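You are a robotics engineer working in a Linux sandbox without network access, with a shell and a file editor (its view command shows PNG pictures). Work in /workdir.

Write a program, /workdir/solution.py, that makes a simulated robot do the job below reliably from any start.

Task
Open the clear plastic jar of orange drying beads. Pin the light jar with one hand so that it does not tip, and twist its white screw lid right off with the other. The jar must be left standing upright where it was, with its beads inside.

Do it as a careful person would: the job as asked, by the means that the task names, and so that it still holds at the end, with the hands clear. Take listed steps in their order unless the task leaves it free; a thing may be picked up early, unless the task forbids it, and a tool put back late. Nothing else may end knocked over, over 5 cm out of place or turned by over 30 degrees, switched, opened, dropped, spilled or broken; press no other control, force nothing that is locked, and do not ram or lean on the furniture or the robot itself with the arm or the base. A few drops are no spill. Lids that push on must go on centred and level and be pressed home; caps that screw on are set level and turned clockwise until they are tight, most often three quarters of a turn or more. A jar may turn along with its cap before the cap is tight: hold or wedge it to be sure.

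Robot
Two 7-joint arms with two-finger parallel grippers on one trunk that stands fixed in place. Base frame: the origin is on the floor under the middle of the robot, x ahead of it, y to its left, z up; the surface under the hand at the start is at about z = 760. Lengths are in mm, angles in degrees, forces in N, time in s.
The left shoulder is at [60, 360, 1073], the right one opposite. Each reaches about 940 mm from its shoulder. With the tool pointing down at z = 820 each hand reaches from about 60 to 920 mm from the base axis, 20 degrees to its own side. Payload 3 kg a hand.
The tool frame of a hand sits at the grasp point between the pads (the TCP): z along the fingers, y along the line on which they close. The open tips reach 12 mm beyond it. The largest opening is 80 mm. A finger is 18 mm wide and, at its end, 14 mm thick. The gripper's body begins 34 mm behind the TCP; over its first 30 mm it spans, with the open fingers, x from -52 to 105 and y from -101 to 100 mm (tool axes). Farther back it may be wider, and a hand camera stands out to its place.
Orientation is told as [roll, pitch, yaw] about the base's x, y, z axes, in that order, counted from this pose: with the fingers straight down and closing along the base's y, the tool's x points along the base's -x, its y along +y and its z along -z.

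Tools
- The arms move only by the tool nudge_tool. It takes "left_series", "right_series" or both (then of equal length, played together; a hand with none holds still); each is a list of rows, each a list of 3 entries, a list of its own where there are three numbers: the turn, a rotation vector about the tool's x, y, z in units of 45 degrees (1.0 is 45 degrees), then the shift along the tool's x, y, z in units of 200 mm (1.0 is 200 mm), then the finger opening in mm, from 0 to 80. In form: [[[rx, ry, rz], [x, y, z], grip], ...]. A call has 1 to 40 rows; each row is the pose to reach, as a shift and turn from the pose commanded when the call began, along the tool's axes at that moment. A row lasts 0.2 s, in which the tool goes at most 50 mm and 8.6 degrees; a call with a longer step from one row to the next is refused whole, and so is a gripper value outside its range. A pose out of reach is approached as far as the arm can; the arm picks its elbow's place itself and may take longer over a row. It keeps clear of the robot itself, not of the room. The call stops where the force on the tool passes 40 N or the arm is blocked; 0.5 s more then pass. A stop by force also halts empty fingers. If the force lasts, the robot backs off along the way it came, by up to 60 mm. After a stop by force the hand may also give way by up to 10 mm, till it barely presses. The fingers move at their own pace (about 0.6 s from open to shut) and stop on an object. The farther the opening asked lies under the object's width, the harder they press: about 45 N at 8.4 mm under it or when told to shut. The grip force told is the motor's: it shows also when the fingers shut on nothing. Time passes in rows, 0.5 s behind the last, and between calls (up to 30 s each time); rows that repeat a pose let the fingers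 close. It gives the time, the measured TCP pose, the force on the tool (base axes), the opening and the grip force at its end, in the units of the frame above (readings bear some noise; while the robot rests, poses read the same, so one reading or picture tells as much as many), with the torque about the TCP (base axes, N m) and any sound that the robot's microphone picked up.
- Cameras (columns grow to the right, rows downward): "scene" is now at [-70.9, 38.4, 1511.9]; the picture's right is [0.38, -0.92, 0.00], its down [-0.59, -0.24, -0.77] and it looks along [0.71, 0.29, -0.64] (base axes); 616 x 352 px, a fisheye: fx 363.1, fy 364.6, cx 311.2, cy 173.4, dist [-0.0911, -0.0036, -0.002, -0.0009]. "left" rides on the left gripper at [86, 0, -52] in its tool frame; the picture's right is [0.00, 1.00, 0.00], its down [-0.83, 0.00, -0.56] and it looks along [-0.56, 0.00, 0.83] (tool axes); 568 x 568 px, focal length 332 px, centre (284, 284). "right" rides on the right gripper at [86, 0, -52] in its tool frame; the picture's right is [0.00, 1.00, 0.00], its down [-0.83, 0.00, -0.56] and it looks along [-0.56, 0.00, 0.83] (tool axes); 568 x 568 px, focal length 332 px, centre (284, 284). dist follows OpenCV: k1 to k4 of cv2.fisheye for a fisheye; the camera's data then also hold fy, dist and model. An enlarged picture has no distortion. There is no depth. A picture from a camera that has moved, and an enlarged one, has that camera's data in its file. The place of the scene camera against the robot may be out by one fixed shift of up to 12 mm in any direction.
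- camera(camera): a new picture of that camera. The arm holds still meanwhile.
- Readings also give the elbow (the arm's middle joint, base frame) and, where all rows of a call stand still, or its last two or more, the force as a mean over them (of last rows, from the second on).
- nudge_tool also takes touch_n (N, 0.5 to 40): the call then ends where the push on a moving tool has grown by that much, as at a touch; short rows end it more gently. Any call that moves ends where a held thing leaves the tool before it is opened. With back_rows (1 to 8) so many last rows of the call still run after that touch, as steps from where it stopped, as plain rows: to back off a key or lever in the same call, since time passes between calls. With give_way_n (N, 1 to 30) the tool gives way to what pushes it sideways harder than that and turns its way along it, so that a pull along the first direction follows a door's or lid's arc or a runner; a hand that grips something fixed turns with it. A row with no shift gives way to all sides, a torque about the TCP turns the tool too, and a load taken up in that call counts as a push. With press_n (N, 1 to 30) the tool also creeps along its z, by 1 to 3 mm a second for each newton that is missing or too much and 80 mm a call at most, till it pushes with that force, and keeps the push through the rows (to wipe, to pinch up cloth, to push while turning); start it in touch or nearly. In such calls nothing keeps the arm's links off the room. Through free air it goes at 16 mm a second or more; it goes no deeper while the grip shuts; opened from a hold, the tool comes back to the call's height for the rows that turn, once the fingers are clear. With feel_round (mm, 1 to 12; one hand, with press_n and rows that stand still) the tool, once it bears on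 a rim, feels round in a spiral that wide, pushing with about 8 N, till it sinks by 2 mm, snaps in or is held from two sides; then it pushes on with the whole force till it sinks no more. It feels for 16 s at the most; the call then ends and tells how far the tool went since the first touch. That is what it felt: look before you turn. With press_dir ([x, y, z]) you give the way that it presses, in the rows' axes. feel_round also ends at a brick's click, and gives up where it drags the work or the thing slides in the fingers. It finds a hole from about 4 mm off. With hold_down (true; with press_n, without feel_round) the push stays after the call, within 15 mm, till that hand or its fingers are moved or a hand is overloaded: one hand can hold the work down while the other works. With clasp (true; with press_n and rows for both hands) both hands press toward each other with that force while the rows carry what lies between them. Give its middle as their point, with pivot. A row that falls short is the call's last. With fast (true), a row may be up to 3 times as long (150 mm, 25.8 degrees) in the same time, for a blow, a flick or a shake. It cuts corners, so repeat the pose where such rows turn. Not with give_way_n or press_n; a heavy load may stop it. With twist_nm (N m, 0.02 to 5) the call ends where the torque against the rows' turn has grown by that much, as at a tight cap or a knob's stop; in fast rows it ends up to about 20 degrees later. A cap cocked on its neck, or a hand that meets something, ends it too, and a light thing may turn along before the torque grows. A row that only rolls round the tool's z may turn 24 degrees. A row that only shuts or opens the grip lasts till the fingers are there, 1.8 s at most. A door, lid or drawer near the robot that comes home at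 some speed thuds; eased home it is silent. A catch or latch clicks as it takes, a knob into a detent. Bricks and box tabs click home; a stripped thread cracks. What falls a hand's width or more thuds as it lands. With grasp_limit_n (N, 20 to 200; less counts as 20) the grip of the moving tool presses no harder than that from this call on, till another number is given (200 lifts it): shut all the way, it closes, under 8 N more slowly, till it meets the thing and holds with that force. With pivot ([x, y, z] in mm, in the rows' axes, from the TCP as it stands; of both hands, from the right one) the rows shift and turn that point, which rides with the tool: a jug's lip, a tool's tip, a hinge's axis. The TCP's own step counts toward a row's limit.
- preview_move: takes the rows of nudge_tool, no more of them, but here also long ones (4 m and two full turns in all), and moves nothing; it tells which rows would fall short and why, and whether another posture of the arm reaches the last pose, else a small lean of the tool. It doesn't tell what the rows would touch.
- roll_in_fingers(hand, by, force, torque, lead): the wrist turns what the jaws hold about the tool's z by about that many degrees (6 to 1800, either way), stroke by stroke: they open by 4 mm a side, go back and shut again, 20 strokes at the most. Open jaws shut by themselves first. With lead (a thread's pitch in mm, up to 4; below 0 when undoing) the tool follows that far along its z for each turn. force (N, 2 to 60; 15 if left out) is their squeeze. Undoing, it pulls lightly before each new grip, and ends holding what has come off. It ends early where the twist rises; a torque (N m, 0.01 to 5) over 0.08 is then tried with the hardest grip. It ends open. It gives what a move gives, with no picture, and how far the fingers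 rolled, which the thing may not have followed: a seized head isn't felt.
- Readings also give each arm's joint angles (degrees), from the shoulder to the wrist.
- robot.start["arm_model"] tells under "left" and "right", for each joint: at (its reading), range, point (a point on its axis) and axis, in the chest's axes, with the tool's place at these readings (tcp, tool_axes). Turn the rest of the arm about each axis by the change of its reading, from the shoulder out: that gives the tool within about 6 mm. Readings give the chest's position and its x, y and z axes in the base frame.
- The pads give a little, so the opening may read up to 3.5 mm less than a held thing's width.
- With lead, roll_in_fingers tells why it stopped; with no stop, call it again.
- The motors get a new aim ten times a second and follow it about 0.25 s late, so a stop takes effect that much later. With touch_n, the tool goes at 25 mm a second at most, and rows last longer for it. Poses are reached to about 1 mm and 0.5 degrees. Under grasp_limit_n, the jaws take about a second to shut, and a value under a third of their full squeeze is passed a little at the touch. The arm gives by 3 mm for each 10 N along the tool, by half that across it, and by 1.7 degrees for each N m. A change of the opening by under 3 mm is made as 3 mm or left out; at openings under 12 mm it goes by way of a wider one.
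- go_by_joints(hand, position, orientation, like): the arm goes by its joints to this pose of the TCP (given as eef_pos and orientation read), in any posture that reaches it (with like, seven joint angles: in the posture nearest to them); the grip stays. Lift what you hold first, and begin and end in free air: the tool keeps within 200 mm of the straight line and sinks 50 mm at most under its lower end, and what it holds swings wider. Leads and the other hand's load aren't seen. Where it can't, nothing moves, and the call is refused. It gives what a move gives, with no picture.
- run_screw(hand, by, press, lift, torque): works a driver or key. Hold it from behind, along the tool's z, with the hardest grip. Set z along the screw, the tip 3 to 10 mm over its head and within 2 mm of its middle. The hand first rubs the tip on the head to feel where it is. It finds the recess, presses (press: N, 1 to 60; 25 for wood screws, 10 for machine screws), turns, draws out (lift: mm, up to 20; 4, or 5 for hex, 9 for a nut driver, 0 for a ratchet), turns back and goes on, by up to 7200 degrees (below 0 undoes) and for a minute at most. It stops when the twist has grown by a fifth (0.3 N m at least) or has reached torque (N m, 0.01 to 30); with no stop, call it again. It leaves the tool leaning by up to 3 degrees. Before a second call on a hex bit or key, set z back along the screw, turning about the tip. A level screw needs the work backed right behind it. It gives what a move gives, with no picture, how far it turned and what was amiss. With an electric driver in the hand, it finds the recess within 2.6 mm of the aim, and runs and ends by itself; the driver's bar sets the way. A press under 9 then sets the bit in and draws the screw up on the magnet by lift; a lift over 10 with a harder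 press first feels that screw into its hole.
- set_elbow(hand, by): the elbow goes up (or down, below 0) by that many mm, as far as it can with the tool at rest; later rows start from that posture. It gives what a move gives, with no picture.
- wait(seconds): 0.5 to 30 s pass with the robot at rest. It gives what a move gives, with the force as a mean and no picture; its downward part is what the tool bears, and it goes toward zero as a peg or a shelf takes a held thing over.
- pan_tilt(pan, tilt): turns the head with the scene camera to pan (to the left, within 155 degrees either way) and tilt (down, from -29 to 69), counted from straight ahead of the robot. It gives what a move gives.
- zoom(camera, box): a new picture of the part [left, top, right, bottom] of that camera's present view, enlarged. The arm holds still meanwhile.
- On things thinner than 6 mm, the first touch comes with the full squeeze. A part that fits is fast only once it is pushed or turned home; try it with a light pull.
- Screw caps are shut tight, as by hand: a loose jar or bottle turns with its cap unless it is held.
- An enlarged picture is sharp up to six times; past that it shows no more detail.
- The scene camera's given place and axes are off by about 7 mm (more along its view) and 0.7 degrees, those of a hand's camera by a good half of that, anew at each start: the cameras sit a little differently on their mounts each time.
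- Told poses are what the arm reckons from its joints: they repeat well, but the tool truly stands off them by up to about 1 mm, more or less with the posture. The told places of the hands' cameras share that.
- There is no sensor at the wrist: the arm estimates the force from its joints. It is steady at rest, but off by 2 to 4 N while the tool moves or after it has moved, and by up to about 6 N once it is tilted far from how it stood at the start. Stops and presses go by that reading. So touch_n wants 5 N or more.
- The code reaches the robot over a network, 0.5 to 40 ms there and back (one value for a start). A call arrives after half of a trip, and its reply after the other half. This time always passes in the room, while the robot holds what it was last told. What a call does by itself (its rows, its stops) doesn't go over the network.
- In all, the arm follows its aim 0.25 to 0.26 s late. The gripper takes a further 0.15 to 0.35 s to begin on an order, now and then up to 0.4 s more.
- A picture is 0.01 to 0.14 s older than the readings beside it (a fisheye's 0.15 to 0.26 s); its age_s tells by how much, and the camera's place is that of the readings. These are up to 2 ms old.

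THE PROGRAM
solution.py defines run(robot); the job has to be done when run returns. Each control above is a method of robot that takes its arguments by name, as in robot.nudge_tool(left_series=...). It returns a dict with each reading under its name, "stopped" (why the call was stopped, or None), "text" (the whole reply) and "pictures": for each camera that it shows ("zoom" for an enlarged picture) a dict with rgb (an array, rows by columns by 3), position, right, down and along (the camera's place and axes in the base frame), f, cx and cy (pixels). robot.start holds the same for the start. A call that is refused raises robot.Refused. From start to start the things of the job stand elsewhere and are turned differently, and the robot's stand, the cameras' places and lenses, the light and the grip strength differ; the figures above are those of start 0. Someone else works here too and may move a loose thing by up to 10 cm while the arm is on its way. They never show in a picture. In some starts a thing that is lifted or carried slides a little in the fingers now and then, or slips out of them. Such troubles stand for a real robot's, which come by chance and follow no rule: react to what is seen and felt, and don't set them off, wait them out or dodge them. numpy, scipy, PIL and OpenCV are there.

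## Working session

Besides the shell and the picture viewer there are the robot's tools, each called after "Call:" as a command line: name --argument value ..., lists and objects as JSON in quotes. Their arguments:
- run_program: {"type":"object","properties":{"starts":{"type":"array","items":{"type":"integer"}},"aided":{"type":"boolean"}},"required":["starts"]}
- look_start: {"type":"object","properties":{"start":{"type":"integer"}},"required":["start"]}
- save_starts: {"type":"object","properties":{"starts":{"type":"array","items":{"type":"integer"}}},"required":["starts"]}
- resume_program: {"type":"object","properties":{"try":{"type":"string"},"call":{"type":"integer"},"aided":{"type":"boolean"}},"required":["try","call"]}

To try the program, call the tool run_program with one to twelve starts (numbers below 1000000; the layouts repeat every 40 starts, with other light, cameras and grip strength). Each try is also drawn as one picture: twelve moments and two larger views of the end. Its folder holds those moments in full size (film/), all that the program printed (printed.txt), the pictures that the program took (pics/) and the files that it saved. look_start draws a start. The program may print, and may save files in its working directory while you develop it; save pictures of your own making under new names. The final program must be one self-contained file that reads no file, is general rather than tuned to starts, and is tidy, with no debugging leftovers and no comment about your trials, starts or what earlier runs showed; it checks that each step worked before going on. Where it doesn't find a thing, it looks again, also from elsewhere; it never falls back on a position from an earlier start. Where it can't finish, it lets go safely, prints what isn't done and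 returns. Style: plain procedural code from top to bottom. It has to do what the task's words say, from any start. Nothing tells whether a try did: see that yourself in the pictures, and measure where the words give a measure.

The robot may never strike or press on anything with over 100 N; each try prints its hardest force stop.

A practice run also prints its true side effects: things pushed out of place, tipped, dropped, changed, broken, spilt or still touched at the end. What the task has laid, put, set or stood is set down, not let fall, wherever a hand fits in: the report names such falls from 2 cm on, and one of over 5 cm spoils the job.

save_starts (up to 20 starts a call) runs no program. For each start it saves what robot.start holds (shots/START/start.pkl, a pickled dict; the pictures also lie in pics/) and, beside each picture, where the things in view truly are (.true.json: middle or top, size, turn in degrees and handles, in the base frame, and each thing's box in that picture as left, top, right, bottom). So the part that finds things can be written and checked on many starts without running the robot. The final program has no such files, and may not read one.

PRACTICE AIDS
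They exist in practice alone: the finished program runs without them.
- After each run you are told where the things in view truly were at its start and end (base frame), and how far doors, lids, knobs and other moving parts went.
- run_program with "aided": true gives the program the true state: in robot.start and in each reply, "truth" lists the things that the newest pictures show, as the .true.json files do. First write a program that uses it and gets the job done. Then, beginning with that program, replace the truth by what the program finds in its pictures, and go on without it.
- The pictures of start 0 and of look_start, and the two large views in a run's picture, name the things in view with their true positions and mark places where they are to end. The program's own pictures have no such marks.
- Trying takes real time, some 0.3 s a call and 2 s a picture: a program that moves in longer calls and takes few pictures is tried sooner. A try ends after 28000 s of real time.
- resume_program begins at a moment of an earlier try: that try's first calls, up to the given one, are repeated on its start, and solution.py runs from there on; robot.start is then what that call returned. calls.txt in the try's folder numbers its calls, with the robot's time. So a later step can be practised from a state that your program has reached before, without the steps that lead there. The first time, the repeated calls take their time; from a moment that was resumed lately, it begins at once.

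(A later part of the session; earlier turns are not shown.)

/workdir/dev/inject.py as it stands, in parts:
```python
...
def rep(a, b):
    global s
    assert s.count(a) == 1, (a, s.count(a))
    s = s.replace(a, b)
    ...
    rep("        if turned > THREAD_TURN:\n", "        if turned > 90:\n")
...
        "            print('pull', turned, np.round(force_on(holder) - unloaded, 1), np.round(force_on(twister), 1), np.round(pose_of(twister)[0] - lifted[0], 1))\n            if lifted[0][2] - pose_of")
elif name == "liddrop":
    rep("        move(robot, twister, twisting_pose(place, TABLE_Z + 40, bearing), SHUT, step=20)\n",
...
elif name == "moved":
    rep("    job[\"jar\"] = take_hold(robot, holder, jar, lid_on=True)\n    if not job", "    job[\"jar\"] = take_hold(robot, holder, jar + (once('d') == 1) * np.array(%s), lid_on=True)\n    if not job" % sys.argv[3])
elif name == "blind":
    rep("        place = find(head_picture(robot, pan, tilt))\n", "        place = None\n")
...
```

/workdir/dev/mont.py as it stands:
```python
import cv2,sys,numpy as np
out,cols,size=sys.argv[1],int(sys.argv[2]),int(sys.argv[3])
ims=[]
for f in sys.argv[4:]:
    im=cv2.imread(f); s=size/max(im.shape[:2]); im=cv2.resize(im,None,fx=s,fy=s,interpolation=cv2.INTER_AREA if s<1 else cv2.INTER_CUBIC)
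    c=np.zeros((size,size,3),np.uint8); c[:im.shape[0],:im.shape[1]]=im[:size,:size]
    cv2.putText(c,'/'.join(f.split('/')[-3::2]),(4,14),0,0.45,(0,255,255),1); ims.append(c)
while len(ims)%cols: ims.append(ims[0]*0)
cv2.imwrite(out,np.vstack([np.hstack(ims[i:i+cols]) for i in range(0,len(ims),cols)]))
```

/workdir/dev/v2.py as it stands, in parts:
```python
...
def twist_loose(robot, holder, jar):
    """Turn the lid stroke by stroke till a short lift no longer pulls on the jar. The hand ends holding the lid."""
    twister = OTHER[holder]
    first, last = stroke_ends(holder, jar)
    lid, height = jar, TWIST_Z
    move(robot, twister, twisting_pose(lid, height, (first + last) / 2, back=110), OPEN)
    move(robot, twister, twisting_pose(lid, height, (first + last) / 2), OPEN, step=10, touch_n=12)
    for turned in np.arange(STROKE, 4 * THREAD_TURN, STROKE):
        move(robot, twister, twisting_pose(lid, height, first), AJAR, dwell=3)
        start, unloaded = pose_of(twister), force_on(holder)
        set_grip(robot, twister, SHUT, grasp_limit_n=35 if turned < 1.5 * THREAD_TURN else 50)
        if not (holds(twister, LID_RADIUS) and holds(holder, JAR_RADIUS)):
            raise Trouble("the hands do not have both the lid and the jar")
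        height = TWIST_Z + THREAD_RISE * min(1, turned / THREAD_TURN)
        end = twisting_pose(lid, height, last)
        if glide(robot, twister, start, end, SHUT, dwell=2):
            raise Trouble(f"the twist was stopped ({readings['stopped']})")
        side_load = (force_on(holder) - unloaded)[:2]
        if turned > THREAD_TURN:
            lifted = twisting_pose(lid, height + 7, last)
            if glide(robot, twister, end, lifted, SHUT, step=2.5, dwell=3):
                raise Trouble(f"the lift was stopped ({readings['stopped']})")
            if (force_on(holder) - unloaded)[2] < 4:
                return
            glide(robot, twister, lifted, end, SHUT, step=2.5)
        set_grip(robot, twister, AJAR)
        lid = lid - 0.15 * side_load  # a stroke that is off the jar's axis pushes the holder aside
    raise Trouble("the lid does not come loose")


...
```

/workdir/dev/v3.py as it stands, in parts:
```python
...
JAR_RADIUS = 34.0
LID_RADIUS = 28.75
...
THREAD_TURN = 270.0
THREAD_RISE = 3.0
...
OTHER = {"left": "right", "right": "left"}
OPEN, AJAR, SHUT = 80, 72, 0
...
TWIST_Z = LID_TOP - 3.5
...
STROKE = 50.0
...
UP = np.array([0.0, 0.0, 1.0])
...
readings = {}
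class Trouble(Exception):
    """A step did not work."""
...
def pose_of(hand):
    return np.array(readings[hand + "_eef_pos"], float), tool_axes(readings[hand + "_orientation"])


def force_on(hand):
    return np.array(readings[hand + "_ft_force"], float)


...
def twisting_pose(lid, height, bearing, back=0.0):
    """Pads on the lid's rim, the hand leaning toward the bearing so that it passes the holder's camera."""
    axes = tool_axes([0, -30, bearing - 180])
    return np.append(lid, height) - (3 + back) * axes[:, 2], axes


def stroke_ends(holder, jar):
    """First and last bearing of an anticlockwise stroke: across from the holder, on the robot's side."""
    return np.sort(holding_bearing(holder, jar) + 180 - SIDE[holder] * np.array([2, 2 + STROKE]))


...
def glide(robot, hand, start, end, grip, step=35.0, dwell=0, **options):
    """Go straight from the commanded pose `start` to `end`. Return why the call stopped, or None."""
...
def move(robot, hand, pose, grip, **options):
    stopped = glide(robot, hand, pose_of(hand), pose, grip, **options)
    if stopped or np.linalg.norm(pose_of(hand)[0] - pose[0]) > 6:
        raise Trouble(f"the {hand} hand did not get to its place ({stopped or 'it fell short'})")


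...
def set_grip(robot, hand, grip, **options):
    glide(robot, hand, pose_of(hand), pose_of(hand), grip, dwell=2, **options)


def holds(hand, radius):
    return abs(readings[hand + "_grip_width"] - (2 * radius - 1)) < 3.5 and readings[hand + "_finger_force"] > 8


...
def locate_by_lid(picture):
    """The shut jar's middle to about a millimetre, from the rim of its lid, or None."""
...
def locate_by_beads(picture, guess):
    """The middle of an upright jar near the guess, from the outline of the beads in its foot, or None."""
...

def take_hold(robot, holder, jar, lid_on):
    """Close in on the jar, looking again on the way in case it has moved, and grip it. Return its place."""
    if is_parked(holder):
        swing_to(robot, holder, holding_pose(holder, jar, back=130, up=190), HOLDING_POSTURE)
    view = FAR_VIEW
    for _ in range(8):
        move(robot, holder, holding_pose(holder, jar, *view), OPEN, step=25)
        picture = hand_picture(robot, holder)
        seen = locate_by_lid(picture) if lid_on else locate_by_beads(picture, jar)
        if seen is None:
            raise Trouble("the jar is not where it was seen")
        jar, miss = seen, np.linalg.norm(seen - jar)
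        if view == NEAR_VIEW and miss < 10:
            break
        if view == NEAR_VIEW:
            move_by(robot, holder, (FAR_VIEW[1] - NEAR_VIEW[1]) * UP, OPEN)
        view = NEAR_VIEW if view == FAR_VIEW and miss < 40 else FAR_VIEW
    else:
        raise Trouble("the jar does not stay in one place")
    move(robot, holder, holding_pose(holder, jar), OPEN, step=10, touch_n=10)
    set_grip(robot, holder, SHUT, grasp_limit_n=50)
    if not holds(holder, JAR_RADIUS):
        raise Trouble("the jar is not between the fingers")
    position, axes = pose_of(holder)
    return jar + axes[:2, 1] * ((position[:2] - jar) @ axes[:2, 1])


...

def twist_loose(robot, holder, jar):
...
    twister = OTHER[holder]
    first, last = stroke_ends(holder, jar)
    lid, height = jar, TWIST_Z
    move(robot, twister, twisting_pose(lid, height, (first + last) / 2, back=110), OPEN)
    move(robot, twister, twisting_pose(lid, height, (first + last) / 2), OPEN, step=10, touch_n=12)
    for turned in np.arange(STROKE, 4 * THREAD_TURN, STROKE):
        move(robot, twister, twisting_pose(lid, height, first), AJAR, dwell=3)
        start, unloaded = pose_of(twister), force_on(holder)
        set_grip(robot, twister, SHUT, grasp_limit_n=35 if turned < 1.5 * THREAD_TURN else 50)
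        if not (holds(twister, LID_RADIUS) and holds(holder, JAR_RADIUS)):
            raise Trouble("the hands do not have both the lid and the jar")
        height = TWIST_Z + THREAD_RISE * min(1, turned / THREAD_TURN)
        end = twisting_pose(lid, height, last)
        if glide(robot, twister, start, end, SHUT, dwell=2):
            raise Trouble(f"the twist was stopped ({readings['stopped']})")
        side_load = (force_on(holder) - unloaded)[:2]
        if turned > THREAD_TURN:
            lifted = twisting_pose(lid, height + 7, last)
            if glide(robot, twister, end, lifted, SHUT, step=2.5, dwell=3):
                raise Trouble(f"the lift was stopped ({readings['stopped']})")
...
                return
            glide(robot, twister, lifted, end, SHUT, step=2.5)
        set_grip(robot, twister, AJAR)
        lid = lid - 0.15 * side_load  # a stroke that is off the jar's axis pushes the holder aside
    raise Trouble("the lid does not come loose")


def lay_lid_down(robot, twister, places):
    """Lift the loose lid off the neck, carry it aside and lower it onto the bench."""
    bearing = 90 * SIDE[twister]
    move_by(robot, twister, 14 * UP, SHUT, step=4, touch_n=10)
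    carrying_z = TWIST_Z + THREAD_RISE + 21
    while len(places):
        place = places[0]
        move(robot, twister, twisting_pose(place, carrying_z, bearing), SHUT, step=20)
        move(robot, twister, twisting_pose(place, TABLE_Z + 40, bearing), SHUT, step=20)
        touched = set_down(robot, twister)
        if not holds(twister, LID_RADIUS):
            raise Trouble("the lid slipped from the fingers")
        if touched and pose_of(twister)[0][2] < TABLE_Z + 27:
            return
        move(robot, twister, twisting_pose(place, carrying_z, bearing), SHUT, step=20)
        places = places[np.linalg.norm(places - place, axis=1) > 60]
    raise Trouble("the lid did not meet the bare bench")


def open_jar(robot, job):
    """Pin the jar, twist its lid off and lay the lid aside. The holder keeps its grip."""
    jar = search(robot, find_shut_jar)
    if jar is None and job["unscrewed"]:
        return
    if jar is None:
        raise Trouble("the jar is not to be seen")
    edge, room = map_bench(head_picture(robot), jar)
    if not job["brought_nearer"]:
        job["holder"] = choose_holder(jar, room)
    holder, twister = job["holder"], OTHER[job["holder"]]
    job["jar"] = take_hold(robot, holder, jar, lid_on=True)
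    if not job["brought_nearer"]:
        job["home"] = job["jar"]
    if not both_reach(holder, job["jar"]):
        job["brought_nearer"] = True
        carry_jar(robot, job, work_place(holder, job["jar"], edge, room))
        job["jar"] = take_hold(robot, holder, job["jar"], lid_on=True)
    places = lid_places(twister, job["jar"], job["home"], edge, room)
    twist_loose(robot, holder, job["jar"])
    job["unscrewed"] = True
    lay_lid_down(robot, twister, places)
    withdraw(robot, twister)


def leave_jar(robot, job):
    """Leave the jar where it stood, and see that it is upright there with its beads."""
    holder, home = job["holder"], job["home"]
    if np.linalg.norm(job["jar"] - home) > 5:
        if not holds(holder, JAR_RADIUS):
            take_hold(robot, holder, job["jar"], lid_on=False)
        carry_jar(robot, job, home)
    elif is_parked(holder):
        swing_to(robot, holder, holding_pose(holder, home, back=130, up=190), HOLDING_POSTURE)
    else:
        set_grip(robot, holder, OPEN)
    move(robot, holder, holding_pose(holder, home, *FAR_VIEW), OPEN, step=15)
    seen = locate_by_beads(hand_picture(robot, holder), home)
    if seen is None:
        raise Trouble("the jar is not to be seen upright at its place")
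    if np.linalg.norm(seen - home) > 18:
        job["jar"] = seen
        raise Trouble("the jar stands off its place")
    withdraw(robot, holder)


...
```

Call:
run_program --starts '[80,97]'

```text
start 80: the program ran to its end; ended at 151 s after 84 calls; force stops 0; side effects: none; picture: runs/014_start80/film.png
truly, at the start (base frame, mm): desiccant jar middle [585.0, 2.0, 814.0], turned -20.0 degrees; lid middle [585.0, 2.0, 864.0], turned -20.0 degrees; left hot end fan middle [926.0, -200.0, 970.0], turned to 0.0 degrees (shut 0.0, open 360.0); left print head middle [970.0, -200.0, 980.0], slid to 0.0 (shut 0.0, open 290.0); dryer start key middle [852.0, 307.0, 793.0], slid to -0.0 (shut 0.0, open 2.0); dryer dial middle [847.0, 359.0, 793.0], turned to 0.0 degrees (shut 0.0, open 120.0); printer start button middle [929.0, -250.0, 869.0], slid to -0.0 (shut 0.0, open 2.0); menu knob middle [929.0, -250.0, 865.0], turned to 0.0 degrees (shut 0.0, open 280.0); front left levelling wheel middle [940.0, -313.0, 875.0], turned to 0.0 degrees (shut -1080.0, open 1080.0); dryer lid middle [1002.0, 340.0, 949.0], turned to -0.0 degrees (shut 0.0, open 128.0); test cube middle [860.0, 208.0, 770.0], turned -39.0 degrees; spool scale tare button middle [844.0, 480.0, 779.0], slid to -0.0 (shut 0.0, open 2.0); test cube middle [860.0, 160.0, 770.0], turned -56.0 degrees; light bar switch middle [942.0, -232.0, 803.0], turned to 13.0 degrees (shut -13.0, open 13.0); printed bracket middle [845.0, 90.0, 778.0], turned -66.0 degrees
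truly, at the end (base frame, mm): desiccant jar middle [588.0, -5.0, 814.0], turned -15.0 degrees; lid middle [626.0, 116.0, 767.0], turned -108.0 degrees
truly, parts that move: left hot end fan turns from 0 (shut) to 360 (open) degrees: 0 at the start, 0 to 0 on the way, 0 at the end; left print head slides from 0 (shut) to 290 (open) mm: 0 at the start, 0 to 0 on the way, 0 at the end; dryer start key slides from 0 (shut) to 2 (open) mm: -0 at the start, -0 to -0 on the way, -0 at the end; dryer dial turns from 0 (shut) to 120 (open) degrees: 0 at the start, 0 to 0 on the way, 0 at the end; printer start button slides from 0 (shut) to 2 (open) mm: -0 at the start, -0 to -0 on the way, -0 at the end; menu knob turns from 0 (shut) to 280 (open) degrees: 0 at the start, 0 to 0 on the way, 0 at the end; front left levelling wheel turns from -1080 (shut) to 1080 (open) degrees: 0 at the start, 0 to 0 on the way, 0 at the end; dryer lid turns from 0 (shut) to 128 (open) degrees: -0 at the start, -0 to -0 on the way, -0 at the end
pull 100.0 [-4.4 -0.2  5.9] [ 4.4 -1.  -9.3] [ 0.9  0.  -4.9]
pull 150.0 [-1.2 -1.2  4.3] [ 2.5 -2.5 -9.4] [ 1.2  1.  -5. ]
pull 200.0 [-1.9 -1.9  3.8] [ 2.8  0.1 -8.3] [ 0.5  0.5 -4.8]
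Letting go: the left hand did not get to its place (stopped in row 4 (left hand): the force on the tool changed by as much as was asked; the commanded pose now lies on the row's line, as far along as the tool got).
pull 100.0 [-0.4 -1.3  0.3] [-0.4 -1.5  1.4] [0.2 0.3 0.2]
Done: the open jar stands where it was, and its lid lies on the bench.

start 97: the program ran to its end; ended at 115 s after 64 calls; force stops 0; side effects: none; picture: runs/014_start97/film.png
truly, at the start (base frame, mm): desiccant jar middle [741.0, -130.0, 814.0], turned 102.0 degrees; lid middle [741.0, -130.0, 864.0], turned 102.0 degrees
truly, at the end (base frame, mm): desiccant jar middle [741.0, -130.0, 814.0], turned 102.0 degrees; lid middle [721.0, -249.0, 767.0], turned 24.0 degrees; dryer dial middle [797.0, 359.0, 793.0], turned to 0.0 degrees (shut 0.0, open 120.0); dryer start key middle [802.0, 307.0, 793.0], slid to -0.0 (shut 0.0, open 2.0); spool scale tare button middle [794.0, 480.0, 779.0], slid to -0.0 (shut 0.0, open 2.0)
truly, parts that move: dryer dial turns from 0 (shut) to 120 (open) degrees: 0 at the start, 0 to 0 on the way, 0 at the end; spool scale tare button slides from 0 (shut) to 2 (open) mm: -0 at the start, -0 to -0 on the way, -0 at the end; dryer start key slides from 0 (shut) to 2 (open) mm: -0 at the start, -0 to -0 on the way, -0 at the end; left hot end fan turns from 0 (shut) to 360 (open) degrees: 0 at the start, 0 to 0 on the way, 0 at the end; white feed tension screw turns from -1440 (shut) to 1080 (open) degrees: 0 at the start, 0 to 0 on the way, 0 at the end; white feed release lever turns from 0 (shut) to 18 (open) degrees: -0 at the start, -0 to -0 on the way, -0 at the end; left print head slides from 0 (shut) to 290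 (open) mm: 0 at the start, 0 to 0 on the way, 0 at the end; printer start button slides from 0 (shut) to 2 (open) mm: -0 at the start, -0 to -0 on the way, -0 at the end
pull 100.0 [-0.4  2.2  5.6] [-0.1 -2.6 -8.4] [ 0.   0.1 -3. ]
pull 150.0 [-0.3  1.3  7.7] [-0.1 -2.1 -7.8] [-0.  -0.1 -2.6]
pull 200.0 [-0.9  3.5  5.7] [ 2.  -2.2 -6.6] [-0.4 -0.7 -3.5]
pull 250.0 [-1.2 -0.5  8.8] [ 1.5  1.2 -8.6] [-0.1  0.1 -2.5]
pull 300.0 [-0.5  2.4 -1.1] [ 0.1 -0.5 -0.5] [-0.3  0.3 -0.3]
Done: the open jar stands where it was, and its lid lies on the bench.
```

```bash
cd /workdir; diff dev/v2.py solution.py | head -20; cp dev/v2.py dev/v3.py
python3 - <<'EOF'
p='/workdir/dev/v3.py'
s=open(p).read()
a="""            if (force_on(holder) - unloaded)[2] < 4:
                return
"""
b="""            if lifted[0][2] - pose_of(twister)[0][2] < 1.5 and (force_on(holder) - unloaded)[2] < 4:
                return
"""
assert s.count(a)==1
s=s.replace(a,b)
a='"""Turn the lid stroke by stroke till a short lift no longer pulls on the jar. The hand ends holding the lid."""'
b='"""Turn the lid stroke by stroke till it follows a short lift freely. The hand ends holding the lid."""'
assert s.count(a)==1
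s=s.replace(a,b)
open(p,'w').write(s)
p='/workdir/dev/inject.py'
s=open(p).read()
s=s.replace('''rep("            if (force_on(holder) - unloaded)[2] < 4:\\n",''','''rep("            if lifted[0][2] - pose_of",''')
s=s.replace('''\\n            if (force_on(holder) - unloaded)[2] < 4:\\n")''','''\\n            if lifted[0][2] - pose_of")''')
open(p,'w').write(s)
EOF
python3 dev/inject.py dev/v3.py pull && diff dev/v3.py solution.py
```

```text
41a42,45
> FAULT = {'n': 0}
> def once(k):
>     FAULT[k] = FAULT.get(k, 0) + 1
>     return FAULT[k]
456c460
<         if turned > THREAD_TURN:
---
>         if turned > 90:
459a464
>             print('pull', turned, np.round(force_on(holder) - unloaded, 1), np.round(force_on(twister), 1), np.round(pose_of(twister)[0] - lifted[0], 1))
41a42,45
> FAULT = {'n': 0}
> def once(k):
>     FAULT[k] = FAULT.get(k, 0) + 1
>     return FAULT[k]
456c460
<         if turned > THREAD_TURN:
---
>         if turned > 90:
459a464
>             print('pull', turned, np.round(force_on(holder) - unloaded, 1), np.round(force_on(twister), 1), np.round(pose_of(twister)[0] - lifted[0], 1))
```

Call:
run_program --starts '[80,81]'

```text
start 80: the program ran to its end; ended at 114 s after 64 calls; force stops 0; side effects: none; picture: runs/015_start80/film.png
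truly, at the start (base frame, mm): desiccant jar middle [585.0, 2.0, 814.0], turned -20.0 degrees; lid middle [585.0, 2.0, 864.0], turned -20.0 degrees; left hot end fan middle [926.0, -200.0, 970.0], turned to 0.0 degrees (shut 0.0, open 360.0); left print head middle [970.0, -200.0, 980.0], slid to 0.0 (shut 0.0, open 290.0); dryer start key middle [852.0, 307.0, 793.0], slid to -0.0 (shut 0.0, open 2.0); dryer dial middle [847.0, 359.0, 793.0], turned to 0.0 degrees (shut 0.0, open 120.0); printer start button middle [929.0, -250.0, 869.0], slid to -0.0 (shut 0.0, open 2.0); menu knob middle [929.0, -250.0, 865.0], turned to 0.0 degrees (shut 0.0, open 280.0); front left levelling wheel middle [940.0, -313.0, 875.0], turned to 0.0 degrees (shut -1080.0, open 1080.0); dryer lid middle [1002.0, 340.0, 949.0], turned to -0.0 degrees (shut 0.0, open 128.0); test cube middle [860.0, 208.0, 770.0], turned -39.0 degrees; spool scale tare button middle [844.0, 480.0, 779.0], slid to -0.0 (shut 0.0, open 2.0); test cube middle [860.0, 160.0, 770.0], turned -56.0 degrees; light bar switch middle [942.0, -232.0, 803.0], turned to 13.0 degrees (shut -13.0, open 13.0); printed bracket middle [845.0, 90.0, 778.0], turned -66.0 degrees
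truly, at the end (base frame, mm): desiccant jar middle [584.0, 2.0, 814.0], turned -20.0 degrees; lid middle [623.0, 121.0, 767.0], turned -112.0 degrees
truly, parts that move: left hot end fan turns from 0 (shut) to 360 (open) degrees: 0 at the start, 0 to 0 on the way, 0 at the end; left print head slides from 0 (shut) to 290 (open) mm: 0 at the start, 0 to 0 on the way, 0 at the end; dryer start key slides from 0 (shut) to 2 (open) mm: -0 at the start, -0 to -0 on the way, -0 at the end; dryer dial turns from 0 (shut) to 120 (open) degrees: 0 at the start, 0 to 0 on the way, 0 at the end; printer start button slides from 0 (shut) to 2 (open) mm: -0 at the start, -0 to -0 on the way, -0 at the end; menu knob turns from 0 (shut) to 280 (open) degrees: 0 at the start, 0 to 0 on the way, 0 at the end; front left levelling wheel turns from -1080 (shut) to 1080 (open) degrees: 0 at the start, 0 to 0 on the way, 0 at the end; dryer lid turns from 0 (shut) to 128 (open) degrees: -0 at the start, -0 to -0 on the way, -0 at the end
pull 100.0 [-3.2 -0.8  7.1] [ 1.4 -0.9 -8.7] [ 1.   0.6 -4.1]
pull 150.0 [-1.7 -0.6  8.6] [  1.5   0.6 -10.8] [ 1.1  0.  -4. ]
pull 200.0 [-3.5  0.   6.2] [ 2.6 -1.8 -9.4] [ 0.2  1.1 -4.3]
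pull 250.0 [-1.1 -0.4  9.7] [  1.   0. -10.] [ 0.9  0.4 -3.4]
pull 300.0 [-1.6  0.4  0.1] [-0.2 -1.4  0.6] [ 0.  -0.4  0.5]
Done: the open jar stands where it was, and its lid lies on the bench.

start 81: the program ran to its end; ended at 135 s after 77 calls; force stops 0; side effects: none; picture: runs/015_start81/film.png
truly, at the start (base frame, mm): desiccant jar middle [810.0, -58.0, 814.0], turned -40.0 degrees; lid middle [810.0, -58.0, 864.0], turned -40.0 degrees
truly, at the end (base frame, mm): desiccant jar middle [811.0, -58.0, 814.0], turned -44.0 degrees
truly, parts that move: left hot end fan turns from 0 (shut) to 360 (open) degrees: 0 at the start, 0 to 0 on the way, 0 at the end; left print head slides from 0 (shut) to 290 (open) mm: 0 at the start, 0 to 0 on the way, 0 at the end; white feed release lever turns from 0 (shut) to 18 (open) degrees: -0 at the start, -0 to -0 on the way, -0 at the end; white feed tension screw turns from -1440 (shut) to 1080 (open) degrees: 0 at the start, 0 to 0 on the way, 0 at the end; printer start button slides from 0 (shut) to 2 (open) mm: -0 at the start, -0 to -0 on the way, -0 at the end; menu knob turns from 0 (shut) to 280 (open) degrees: 0 at the start, 0 to 0 on the way, 0 at the end; front left levelling wheel turns from -1080 (shut) to 1080 (open) degrees: 0 at the start, 0 to 0 on the way, 0 at the end; light bar switch turns from -13 (shut) to 13 (open) degrees: 13 at the start, 13 to 13 on the way, 13 at the end
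pull 100.0 [-1.2 -2.4  8.1] [ 2.6  3.  -9.3] [-0.   0.3 -4.3]
pull 150.0 [-2.  -2.8  6.9] [ 3.   2.  -8.3] [ 0.4  0.2 -3.9]
pull 200.0 [-2.8 -2.   4.5] [ 3.1  3.5 -5.4] [-0.3 -0.  -3.8]
pull 250.0 [-3.6 -1.   9.2] [ 3.1  2.2 -9.9] [ 0.7 -0.4 -3.3]
pull 300.0 [ 0.4 -0.9  0.5] [0.7 2.  0.4] [ 0.2  0.2 -0.1]
Done: the open jar stands where it was, and its lid lies on the bench.
```

```bash
cd /workdir; python3 dev/inject.py dev/v3.py liddrop && diff dev/v3.py solution.py | tail -3
```

```text
>     return FAULT[k]
475a480
>         if once('d') == 1: set_grip(robot, twister, 66); set_grip(robot, twister, SHUT)
```

Call:
run_program --starts '[81,97]'

```text
start 81: the program ran to its end; ended at 170 s after 95 calls; force stops 0; side effects: none; picture: runs/016_start81/film.png
truly, at the start (base frame, mm): desiccant jar middle [810.0, -58.0, 814.0], turned -40.0 degrees; lid middle [810.0, -58.0, 864.0], turned -40.0 degrees
truly, at the end (base frame, mm): desiccant jar middle [810.0, -56.0, 814.0], turned -40.0 degrees
truly, parts that move: left hot end fan turns from 0 (shut) to 360 (open) degrees: 0 at the start, 0 to 0 on the way, 0 at the end; left print head slides from 0 (shut) to 290 (open) mm: 0 at the start, 0 to 0 on the way, 0 at the end; white feed release lever turns from 0 (shut) to 18 (open) degrees: -0 at the start, -0 to -0 on the way, -0 at the end; white feed tension screw turns from -1440 (shut) to 1080 (open) degrees: 0 at the start, 0 to 0 on the way, 0 at the end; printer start button slides from 0 (shut) to 2 (open) mm: -0 at the start, -0 to -0 on the way, -0 at the end; menu knob turns from 0 (shut) to 280 (open) degrees: 0 at the start, 0 to 0 on the way, 0 at the end; front left levelling wheel turns from -1080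 (shut) to 1080 (open) degrees: 0 at the start, 0 to 0 on the way, 0 at the end; light bar switch turns from -13 (shut) to 13 (open) degrees: 13 at the start, 13 to 13 on the way, 13 at the end
Letting go: the lid slipped from the fingers.
Done: the open jar stands where it was, and its lid lies on the bench.

start 97: the program ran to its end; ended at 132 s after 75 calls; force stops 0; side effects: none; picture: runs/016_start97/film.png
truly, at the start (base frame, mm): desiccant jar middle [741.0, -130.0, 814.0], turned 102.0 degrees; lid middle [741.0, -130.0, 864.0], turned 102.0 degrees
truly, at the end (base frame, mm): desiccant jar middle [741.0, -130.0, 814.0], turned 102.0 degrees; lid middle [723.0, -249.0, 767.0], turned 24.0 degrees; dryer dial middle [797.0, 359.0, 793.0], turned to 0.0 degrees (shut 0.0, open 120.0); dryer start key middle [802.0, 307.0, 793.0], slid to -0.0 (shut 0.0, open 2.0); spool scale tare button middle [794.0, 480.0, 779.0], slid to -0.0 (shut 0.0, open 2.0)
truly, parts that move: dryer dial turns from 0 (shut) to 120 (open) degrees: 0 at the start, 0 to 0 on the way, 0 at the end; spool scale tare button slides from 0 (shut) to 2 (open) mm: -0 at the start, -0 to -0 on the way, -0 at the end; dryer start key slides from 0 (shut) to 2 (open) mm: -0 at the start, -0 to -0 on the way, -0 at the end; left hot end fan turns from 0 (shut) to 360 (open) degrees: 0 at the start, 0 to 0 on the way, 0 at the end; white feed tension screw turns from -1440 (shut) to 1080 (open) degrees: 0 at the start, 0 to 0 on the way, 0 at the end; white feed release lever turns from 0 (shut) to 18 (open) degrees: -0 at the start, -0 to -0 on the way, -0 at the end; left print head slides from 0 (shut) to 290 (open) mm: 0 at the start, 0 to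 0 on the way, 0 at the end; printer start button slides from 0 (shut) to 2 (open) mm: -0 at the start, -0 to -0 on the way, -0 at the end
Letting go: the lid slipped from the fingers.
Done: the open jar stands where it was, and its lid lies on the bench.
```

```bash
cd /workdir; python3 dev/inject.py dev/v3.py lidback && diff dev/v3.py solution.py | tail -3
```

```text
>     return FAULT[k]
471a476
>     if once('d') == 1: set_grip(robot, twister, 66); move_by(robot, twister, 8 * UP, 66); set_grip(robot, twister, SHUT)
```

Call:
run_program --starts '[81,97]'

```text
start 81: the program ran to its end; ended at 207 s after 128 calls; force stops 0; side effects: none; picture: runs/017_start81/film.png
truly, at the start (base frame, mm): desiccant jar middle [810.0, -58.0, 814.0], turned -40.0 degrees; lid middle [810.0, -58.0, 864.0], turned -40.0 degrees
truly, at the end (base frame, mm): desiccant jar middle [808.0, -59.0, 814.0], turned -41.0 degrees
truly, parts that move: left hot end fan turns from 0 (shut) to 360 (open) degrees: 0 at the start, 0 to 0 on the way, 0 at the end; left print head slides from 0 (shut) to 290 (open) mm: 0 at the start, 0 to 0 on the way, 0 at the end; white feed release lever turns from 0 (shut) to 18 (open) degrees: -0 at the start, -0 to -0 on the way, -0 at the end; white feed tension screw turns from -1440 (shut) to 1080 (open) degrees: 0 at the start, 0 to 0 on the way, 0 at the end; printer start button slides from 0 (shut) to 2 (open) mm: -0 at the start, -0 to -0 on the way, -0 at the end; menu knob turns from 0 (shut) to 280 (open) degrees: 0 at the start, 0 to 0 on the way, 0 at the end; front left levelling wheel turns from -1080 (shut) to 1080 (open) degrees: 0 at the start, 0 to 0 on the way, 0 at the end; light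 bar switch turns from -13 (shut) to 13 (open) degrees: 13 at the start, 13 to 13 on the way, 13 at the end
Letting go: the lid slipped from the fingers.
Letting go: the jar is not where it was seen.
Letting go: the jar is not where it was seen.
Letting go: the jar is not where it was seen.
Letting go: the jar is not where it was seen.
Not done: the lid is not off the jar.

start 97: the program ran to its end; ended at 203 s after 109 calls; force stops 0; side effects: none; picture: runs/017_start97/film.png
truly, at the start (base frame, mm): desiccant jar middle [741.0, -130.0, 814.0], turned 102.0 degrees; lid middle [741.0, -130.0, 864.0], turned 102.0 degrees
truly, at the end (base frame, mm): desiccant jar middle [744.0, -125.0, 814.0], turned 104.0 degrees; lid middle [720.0, -251.0, 767.0], turned 27.0 degrees; dryer dial middle [797.0, 359.0, 793.0], turned to 0.0 degrees (shut 0.0, open 120.0); dryer start key middle [802.0, 307.0, 793.0], slid to -0.0 (shut 0.0, open 2.0); spool scale tare button middle [794.0, 480.0, 779.0], slid to -0.0 (shut 0.0, open 2.0)
truly, parts that move: dryer dial turns from 0 (shut) to 120 (open) degrees: 0 at the start, 0 to 0 on the way, 0 at the end; spool scale tare button slides from 0 (shut) to 2 (open) mm: -0 at the start, -0 to -0 on the way, -0 at the end; dryer start key slides from 0 (shut) to 2 (open) mm: -0 at the start, -0 to -0 on the way, -0 at the end; left hot end fan turns from 0 (shut) to 360 (open) degrees: 0 at the start, 0 to 0 on the way, 0 at the end; white feed tension screw turns from -1440 (shut) to 1080 (open) degrees: 0 at the start, 0 to 0 on the way, 0 at the end; white feed release lever turns from 0 (shut) to 18 (open) degrees: -0 at the start, -0 to -0 on the way, -0 at the end; left print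 head slides from 0 (shut) to 290 (open) mm: 0 at the start, 0 to 0 on the way, 0 at the end; printer start button slides from 0 (shut) to 2 (open) mm: -0 at the start, -0 to -0 on the way, -0 at the end
Letting go: the lid slipped from the fingers.
Done: the open jar stands where it was, and its lid lies on the bench.
```

```bash
cd /workdir; ls runs/017_start81/pics | grep png | tr '\n' ' '; cd runs/017_start81/pics; fs=$(ls *.png | grep -v ^000 | sed -n '7,14p'); cd /workdir; python3 dev/mont.py dev/m.png 4 400 $(for f in $fs; do echo runs/017_start81/pics/$f; done); echo; echo $fs
```

```text
000_left.png 000_right.png 000_scene.png 005_zoom.png 007_zoom.png 011_right.png 013_right.png 023_right.png 026_right.png 086_zoom.png 088_zoom.png 092_right.png 094_right.png 100_zoom.png 102_zoom.png 105_right.png 108_right.png 113_zoom.png 116_zoom.png 119_right.png 121_right.png 127_zoom.png 129_zoom.png 133_right.png 135_right.png 142_right.png 144_right.png 154_right.png 
086_zoom.png 088_zoom.png 092_right.png 094_right.png 100_zoom.png 102_zoom.png 105_right.png 108_right.png
```

View /workdir/dev/m.png

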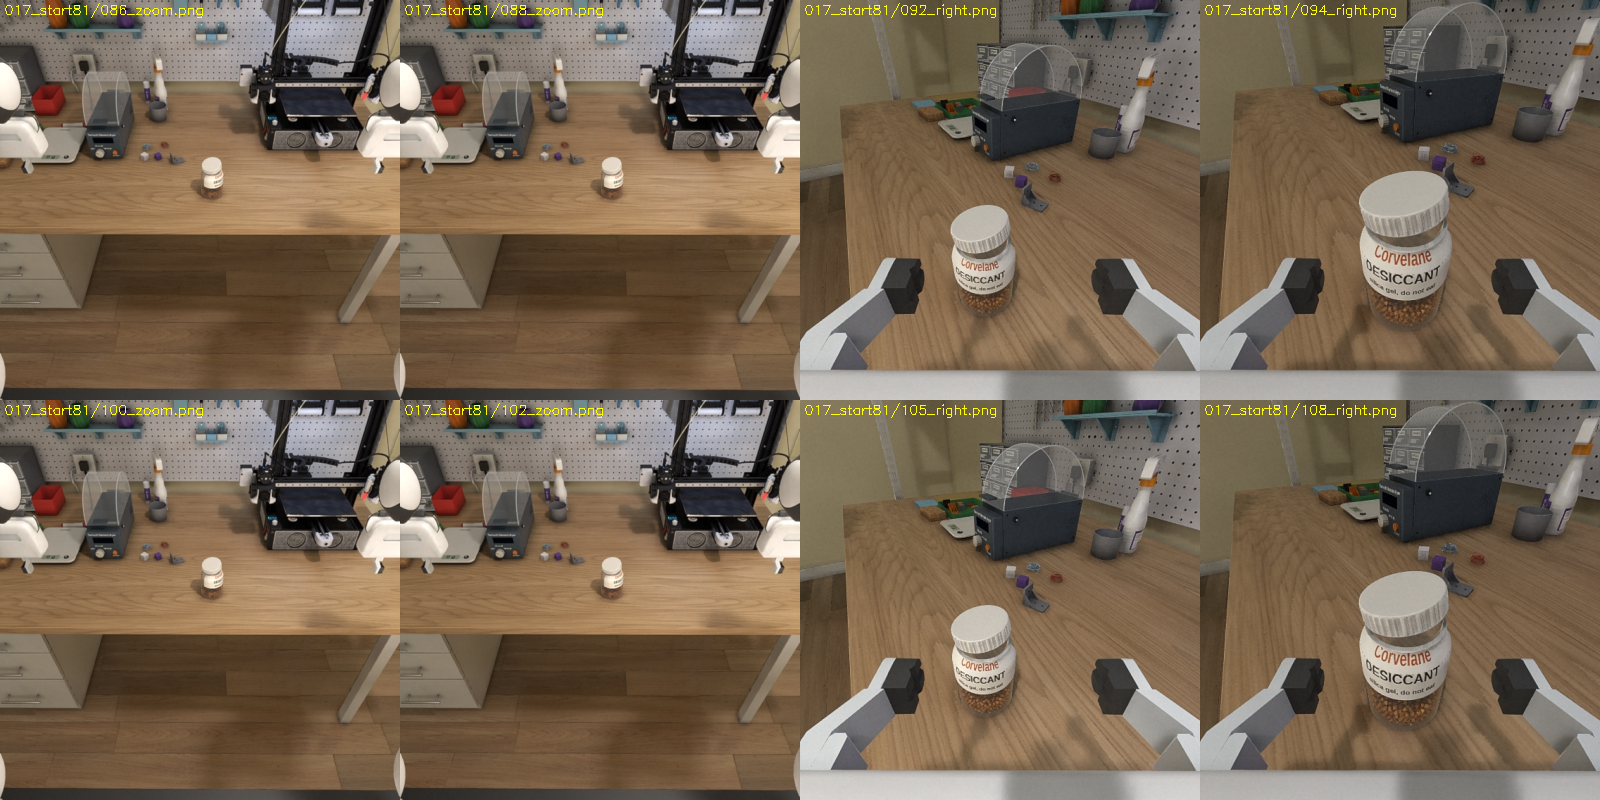

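```bash
cd /workdir; python3 - <<'EOF'
p='/workdir/dev/v3.py'
s=open(p).read()
def rep(a,b,n=1):
    global s
    assert s.count(a)==n,(a,s.count(a))
    s=s.replace(a,b)
rep("""        seen = locate_by_lid(picture) if lid_on else locate_by_beads(picture, jar)
        if seen is None:
""","""        seen = None if unscrewed else locate_by_lid(picture)
        if seen is None:
            seen = locate_by_beads(picture, jar)
        if seen is None:
""")
rep("def take_hold(robot, holder, jar, lid_on):","def take_hold(robot, holder, jar, unscrewed):")
rep("take_hold(robot, holder, jar, lid_on=True)",'take_hold(robot, holder, jar, job["unscrewed"])')
rep('take_hold(robot, holder, job["jar"], lid_on=True)','take_hold(robot, holder, job["jar"], job["unscrewed"])')
rep('take_hold(robot, holder, job["jar"], lid_on=False)','take_hold(robot, holder, job["jar"], job["unscrewed"])')
open(p,'w').write(s)
p='/workdir/dev/inject.py'
s=open(p).read()
s=s.replace('''take_hold(robot, holder, jar, lid_on=True)\\n    if not job"''','''take_hold(robot, holder, jar, job[\\"unscrewed\\"])\\n    if not job"''')
s=s.replace('''np.array(%s), lid_on=True)''','''np.array(%s), job[\\"unscrewed\\"])''')
open(p,'w').write(s)
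EOF
python3 dev/inject.py dev/v3.py moved "[70,70]" && diff dev/v3.py solution.py | tail -3; python3 dev/inject.py dev/v3.py lidback && diff dev/v3.py solution.py | tail -3
```

```text
<     job["jar"] = take_hold(robot, holder, jar, job["unscrewed"])
---
>     job["jar"] = take_hold(robot, holder, jar + (once('d') == 1) * np.array([70,70]), job["unscrewed"])
>     return FAULT[k]
473a478
>     if once('d') == 1: set_grip(robot, twister, 66); move_by(robot, twister, 8 * UP, 66); set_grip(robot, twister, SHUT)
```

Call:
run_program --starts '[81,97,86]'

```text
start 81: the program ran to its end; ended at 388 s after 207 calls; force stops 0; side effects: none; picture: runs/018_start81/film.png
truly, at the start (base frame, mm): desiccant jar middle [810.0, -58.0, 814.0], turned -40.0 degrees; lid middle [810.0, -58.0, 864.0], turned -40.0 degrees
truly, at the end (base frame, mm): desiccant jar middle [808.0, -58.0, 814.0], turned 33.0 degrees
truly, parts that move: left hot end fan turns from 0 (shut) to 360 (open) degrees: 0 at the start, 0 to 0 on the way, 0 at the end; left print head slides from 0 (shut) to 290 (open) mm: 0 at the start, 0 to 0 on the way, 0 at the end; white feed release lever turns from 0 (shut) to 18 (open) degrees: -0 at the start, -0 to -0 on the way, -0 at the end; white feed tension screw turns from -1440 (shut) to 1080 (open) degrees: 0 at the start, 0 to 0 on the way, 0 at the end; printer start button slides from 0 (shut) to 2 (open) mm: -0 at the start, -0 to -0 on the way, -0 at the end; menu knob turns from 0 (shut) to 280 (open) degrees: 0 at the start, 0 to 0 on the way, 0 at the end; front left levelling wheel turns from -1080 (shut) to 1080 (open) degrees: 0 at the start, 0 to 0 on the way, 0 at the end; light bar switch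 turns from -13 (shut) to 13 (open) degrees: 13 at the start, 13 to 13 on the way, 13 at the end
Letting go: the lid slipped from the fingers.
Letting go: the left hand did not get to its place (it fell short).
Letting go: the left hand did not get to its place (it fell short).
Letting go: the left hand did not get to its place (it fell short).
Done: the open jar stands where it was, and its lid lies on the bench.

start 97: the program ran to its end; ended at 206 s after 109 calls; force stops 0; side effects: none; picture: runs/018_start97/film.png
truly, at the start (base frame, mm): desiccant jar middle [741.0, -130.0, 814.0], turned 102.0 degrees; lid middle [741.0, -130.0, 864.0], turned 102.0 degrees
truly, at the end (base frame, mm): desiccant jar middle [741.0, -135.0, 814.0], turned 128.0 degrees; lid middle [721.0, -252.0, 767.0], turned 59.0 degrees; dryer dial middle [797.0, 359.0, 793.0], turned to 0.0 degrees (shut 0.0, open 120.0); dryer start key middle [802.0, 307.0, 793.0], slid to -0.0 (shut 0.0, open 2.0); spool scale tare button middle [794.0, 480.0, 779.0], slid to -0.0 (shut 0.0, open 2.0)
truly, parts that move: dryer dial turns from 0 (shut) to 120 (open) degrees: 0 at the start, 0 to 0 on the way, 0 at the end; spool scale tare button slides from 0 (shut) to 2 (open) mm: -0 at the start, -0 to -0 on the way, -0 at the end; dryer start key slides from 0 (shut) to 2 (open) mm: -0 at the start, -0 to -0 on the way, -0 at the end; left hot end fan turns from 0 (shut) to 360 (open) degrees: 0 at the start, 0 to 0 on the way, 0 at the end; white feed tension screw turns from -1440 (shut) to 1080 (open) degrees: 0 at the start, 0 to 0 on the way, 0 at the end; white feed release lever turns from 0 (shut) to 18 (open) degrees: -0 at the start, -0 to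 -0 on the way, -0 at the end; left print head slides from 0 (shut) to 290 (open) mm: 0 at the start, 0 to 0 on the way, 0 at the end; printer start button slides from 0 (shut) to 2 (open) mm: -0 at the start, -0 to -0 on the way, -0 at the end
Letting go: the lid slipped from the fingers.
Done: the open jar stands where it was, and its lid lies on the bench.

start 86: the program ran to its end; ended at 224 s after 122 calls; force stops 0; side effects: none; picture: runs/018_start86/film.png
truly, at the start (base frame, mm): desiccant jar middle [800.0, 3.0, 814.0], turned 56.0 degrees; lid middle [800.0, 3.0, 864.0], turned 56.0 degrees; dryer start key middle [852.0, 307.0, 793.0], slid to -0.0 (shut 0.0, open 2.0); dryer dial middle [847.0, 359.0, 793.0], turned to 0.0 degrees (shut 0.0, open 120.0); test cube middle [860.0, 208.0, 770.0], turned -39.0 degrees; test cube middle [860.0, 160.0, 770.0], turned -56.0 degrees; printed bracket middle [845.0, 90.0, 778.0], turned -66.0 degrees; dryer lid middle [1002.0, 340.0, 949.0], turned to -0.0 degrees (shut 0.0, open 128.0); failed print middle [925.0, 210.0, 767.0], turned -90.0 degrees
truly, at the end (base frame, mm): desiccant jar middle [799.0, 5.0, 814.0], turned 60.0 degrees; lid middle [655.0, 133.0, 767.0], turned -175.0 degrees
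truly, parts that move: dryer start key slides from 0 (shut) to 2 (open) mm: -0 at the start, -0 to -0 on the way, -0 at the end; dryer dial turns from 0 (shut) to 120 (open) degrees: 0 at the start, 0 to 0 on the way, 0 at the end; dryer lid turns from 0 (shut) to 128 (open) degrees: -0 at the start, -0 to -0 on the way, -0 at the end; left hot end fan turns from 0 (shut) to 360 (open) degrees: 0 at the start, 0 to 0 on the way, 0 at the end; white feed tension screw turns from -1440 (shut) to 1080 (open) degrees: 0 at the start, 0 to 0 on the way, 0 at the end; white feed release lever turns from 0 (shut) to 18 (open) degrees: -0 at the start, -0 to -0 on the way, -0 at the end; left print head slides from 0 (shut) to 290 (open) mm: 0 at the start, 0 to 0 on the way, 0 at the end; printer start button slides from 0 (shut) to 2 (open) mm: -0 at the start, -0 to -0 on the way, -0 at the end
Letting go: the lid slipped from the fingers.
Done: the open jar stands where it was, and its lid lies on the bench.
```

```bash
cd /workdir; python3 - <<'EOF'
p='/workdir/dev/v3.py'
s=open(p).read()
def rep(a,b,n=1):
    global s
    assert s.count(a)==n,(a,s.count(a))
    s=s.replace(a,b)
i=s.index("def twist_loose("); j=s.index("def lay_lid_down(")
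s=s[:i]+'''def reach_for_lid(robot, holder, lid, height):
    bearing = stroke_ends(holder, lid).mean()
    move(robot, OTHER[holder], twisting_pose(lid, height, bearing, back=110), OPEN)
    move(robot, OTHER[holder], twisting_pose(lid, height, bearing), OPEN, step=10, touch_n=12)


def grip_lid(robot, holder, force):
    set_grip(robot, OTHER[holder], SHUT, grasp_limit_n=force)
    if not (holds(OTHER[holder], LID_RADIUS) and holds(holder, JAR_RADIUS)):
        raise Trouble("the hands do not have both the lid and the jar")


def lid_follows(robot, holder, start, unloaded):
    """Whether the gripped lid follows a short lift without pulling on the jar. If not, it is lowered again."""
    twister, lifted = OTHER[holder], (start[0] + 7 * UP, start[1])
    if glide(robot, twister, start, lifted, SHUT, step=2.5, dwell=3):
        raise Trouble(f"the lift was stopped ({readings['stopped']})")
    if lifted[0][2] - pose_of(twister)[0][2] < 1.5 and (force_on(holder) - unloaded)[2] < 4:
        return True
    glide(robot, twister, lifted, start, SHUT, step=2.5)
    return False


def twist_loose(robot, job):
    """Turn the lid stroke by stroke till it is free of its thread. The hand ends holding it."""
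    holder, twister = job["holder"], OTHER[job["holder"]]
    first, last = stroke_ends(holder, job["jar"])
    lid, height = job["jar"], TWIST_Z
    reach_for_lid(robot, holder, lid, height)
    for turned in np.arange(STROKE, 4 * THREAD_TURN, STROKE):
        move(robot, twister, twisting_pose(lid, height, first), AJAR, dwell=3)
        start, unloaded = pose_of(twister), force_on(holder)
        grip_lid(robot, holder, 35 if turned < 1.5 * THREAD_TURN else 50)
        height = TWIST_Z + THREAD_RISE * min(1, turned / THREAD_TURN)
        end = twisting_pose(lid, height, last)
        if glide(robot, twister, start, end, SHUT, dwell=2):
            raise Trouble(f"the twist was stopped ({readings['stopped']})")
        side_load = (force_on(holder) - unloaded)[:2]
        if turned > THREAD_TURN:
            job["unscrewed"] = True
            if lid_follows(robot, holder, end, unloaded):
                return
            job["unscrewed"] = False
        set_grip(robot, twister, AJAR)
        lid = lid - 0.15 * side_load  # a stroke that is off the jar's axis pushes the holder aside
    raise Trouble("the lid does not come loose")


def pick_off(robot, job):
    """Take a lid that has fallen back onto the neck, where it rides higher than a shut one."""
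    holder = job["holder"]
    reach_for_lid(robot, holder, job["jar"], TWIST_Z + 10)
    start, unloaded = pose_of(OTHER[holder]), force_on(holder)
    grip_lid(robot, holder, 35)
    if not lid_follows(robot, holder, start, unloaded):
        job["unscrewed"] = False
        raise Trouble("the lid still holds on the neck")


'''+s[j:]
rep("    carrying_z = TWIST_Z + THREAD_RISE + 21\n","    carrying_z = pose_of(twister)[0][2]\n")
rep('''    twist_loose(robot, holder, job["jar"])
    job["unscrewed"] = True
''','''    if job["unscrewed"]:
        pick_off(robot, job)
    else:
        twist_loose(robot, job)
''')
open(p,'w').write(s)
EOF
python3 dev/inject.py dev/v3.py lidback && diff dev/v3.py solution.py | tail -3
```

```text
>     return FAULT[k]
502a507
>     if once('d') == 1: set_grip(robot, twister, 66); move_by(robot, twister, 8 * UP, 66); set_grip(robot, twister, SHUT)
```

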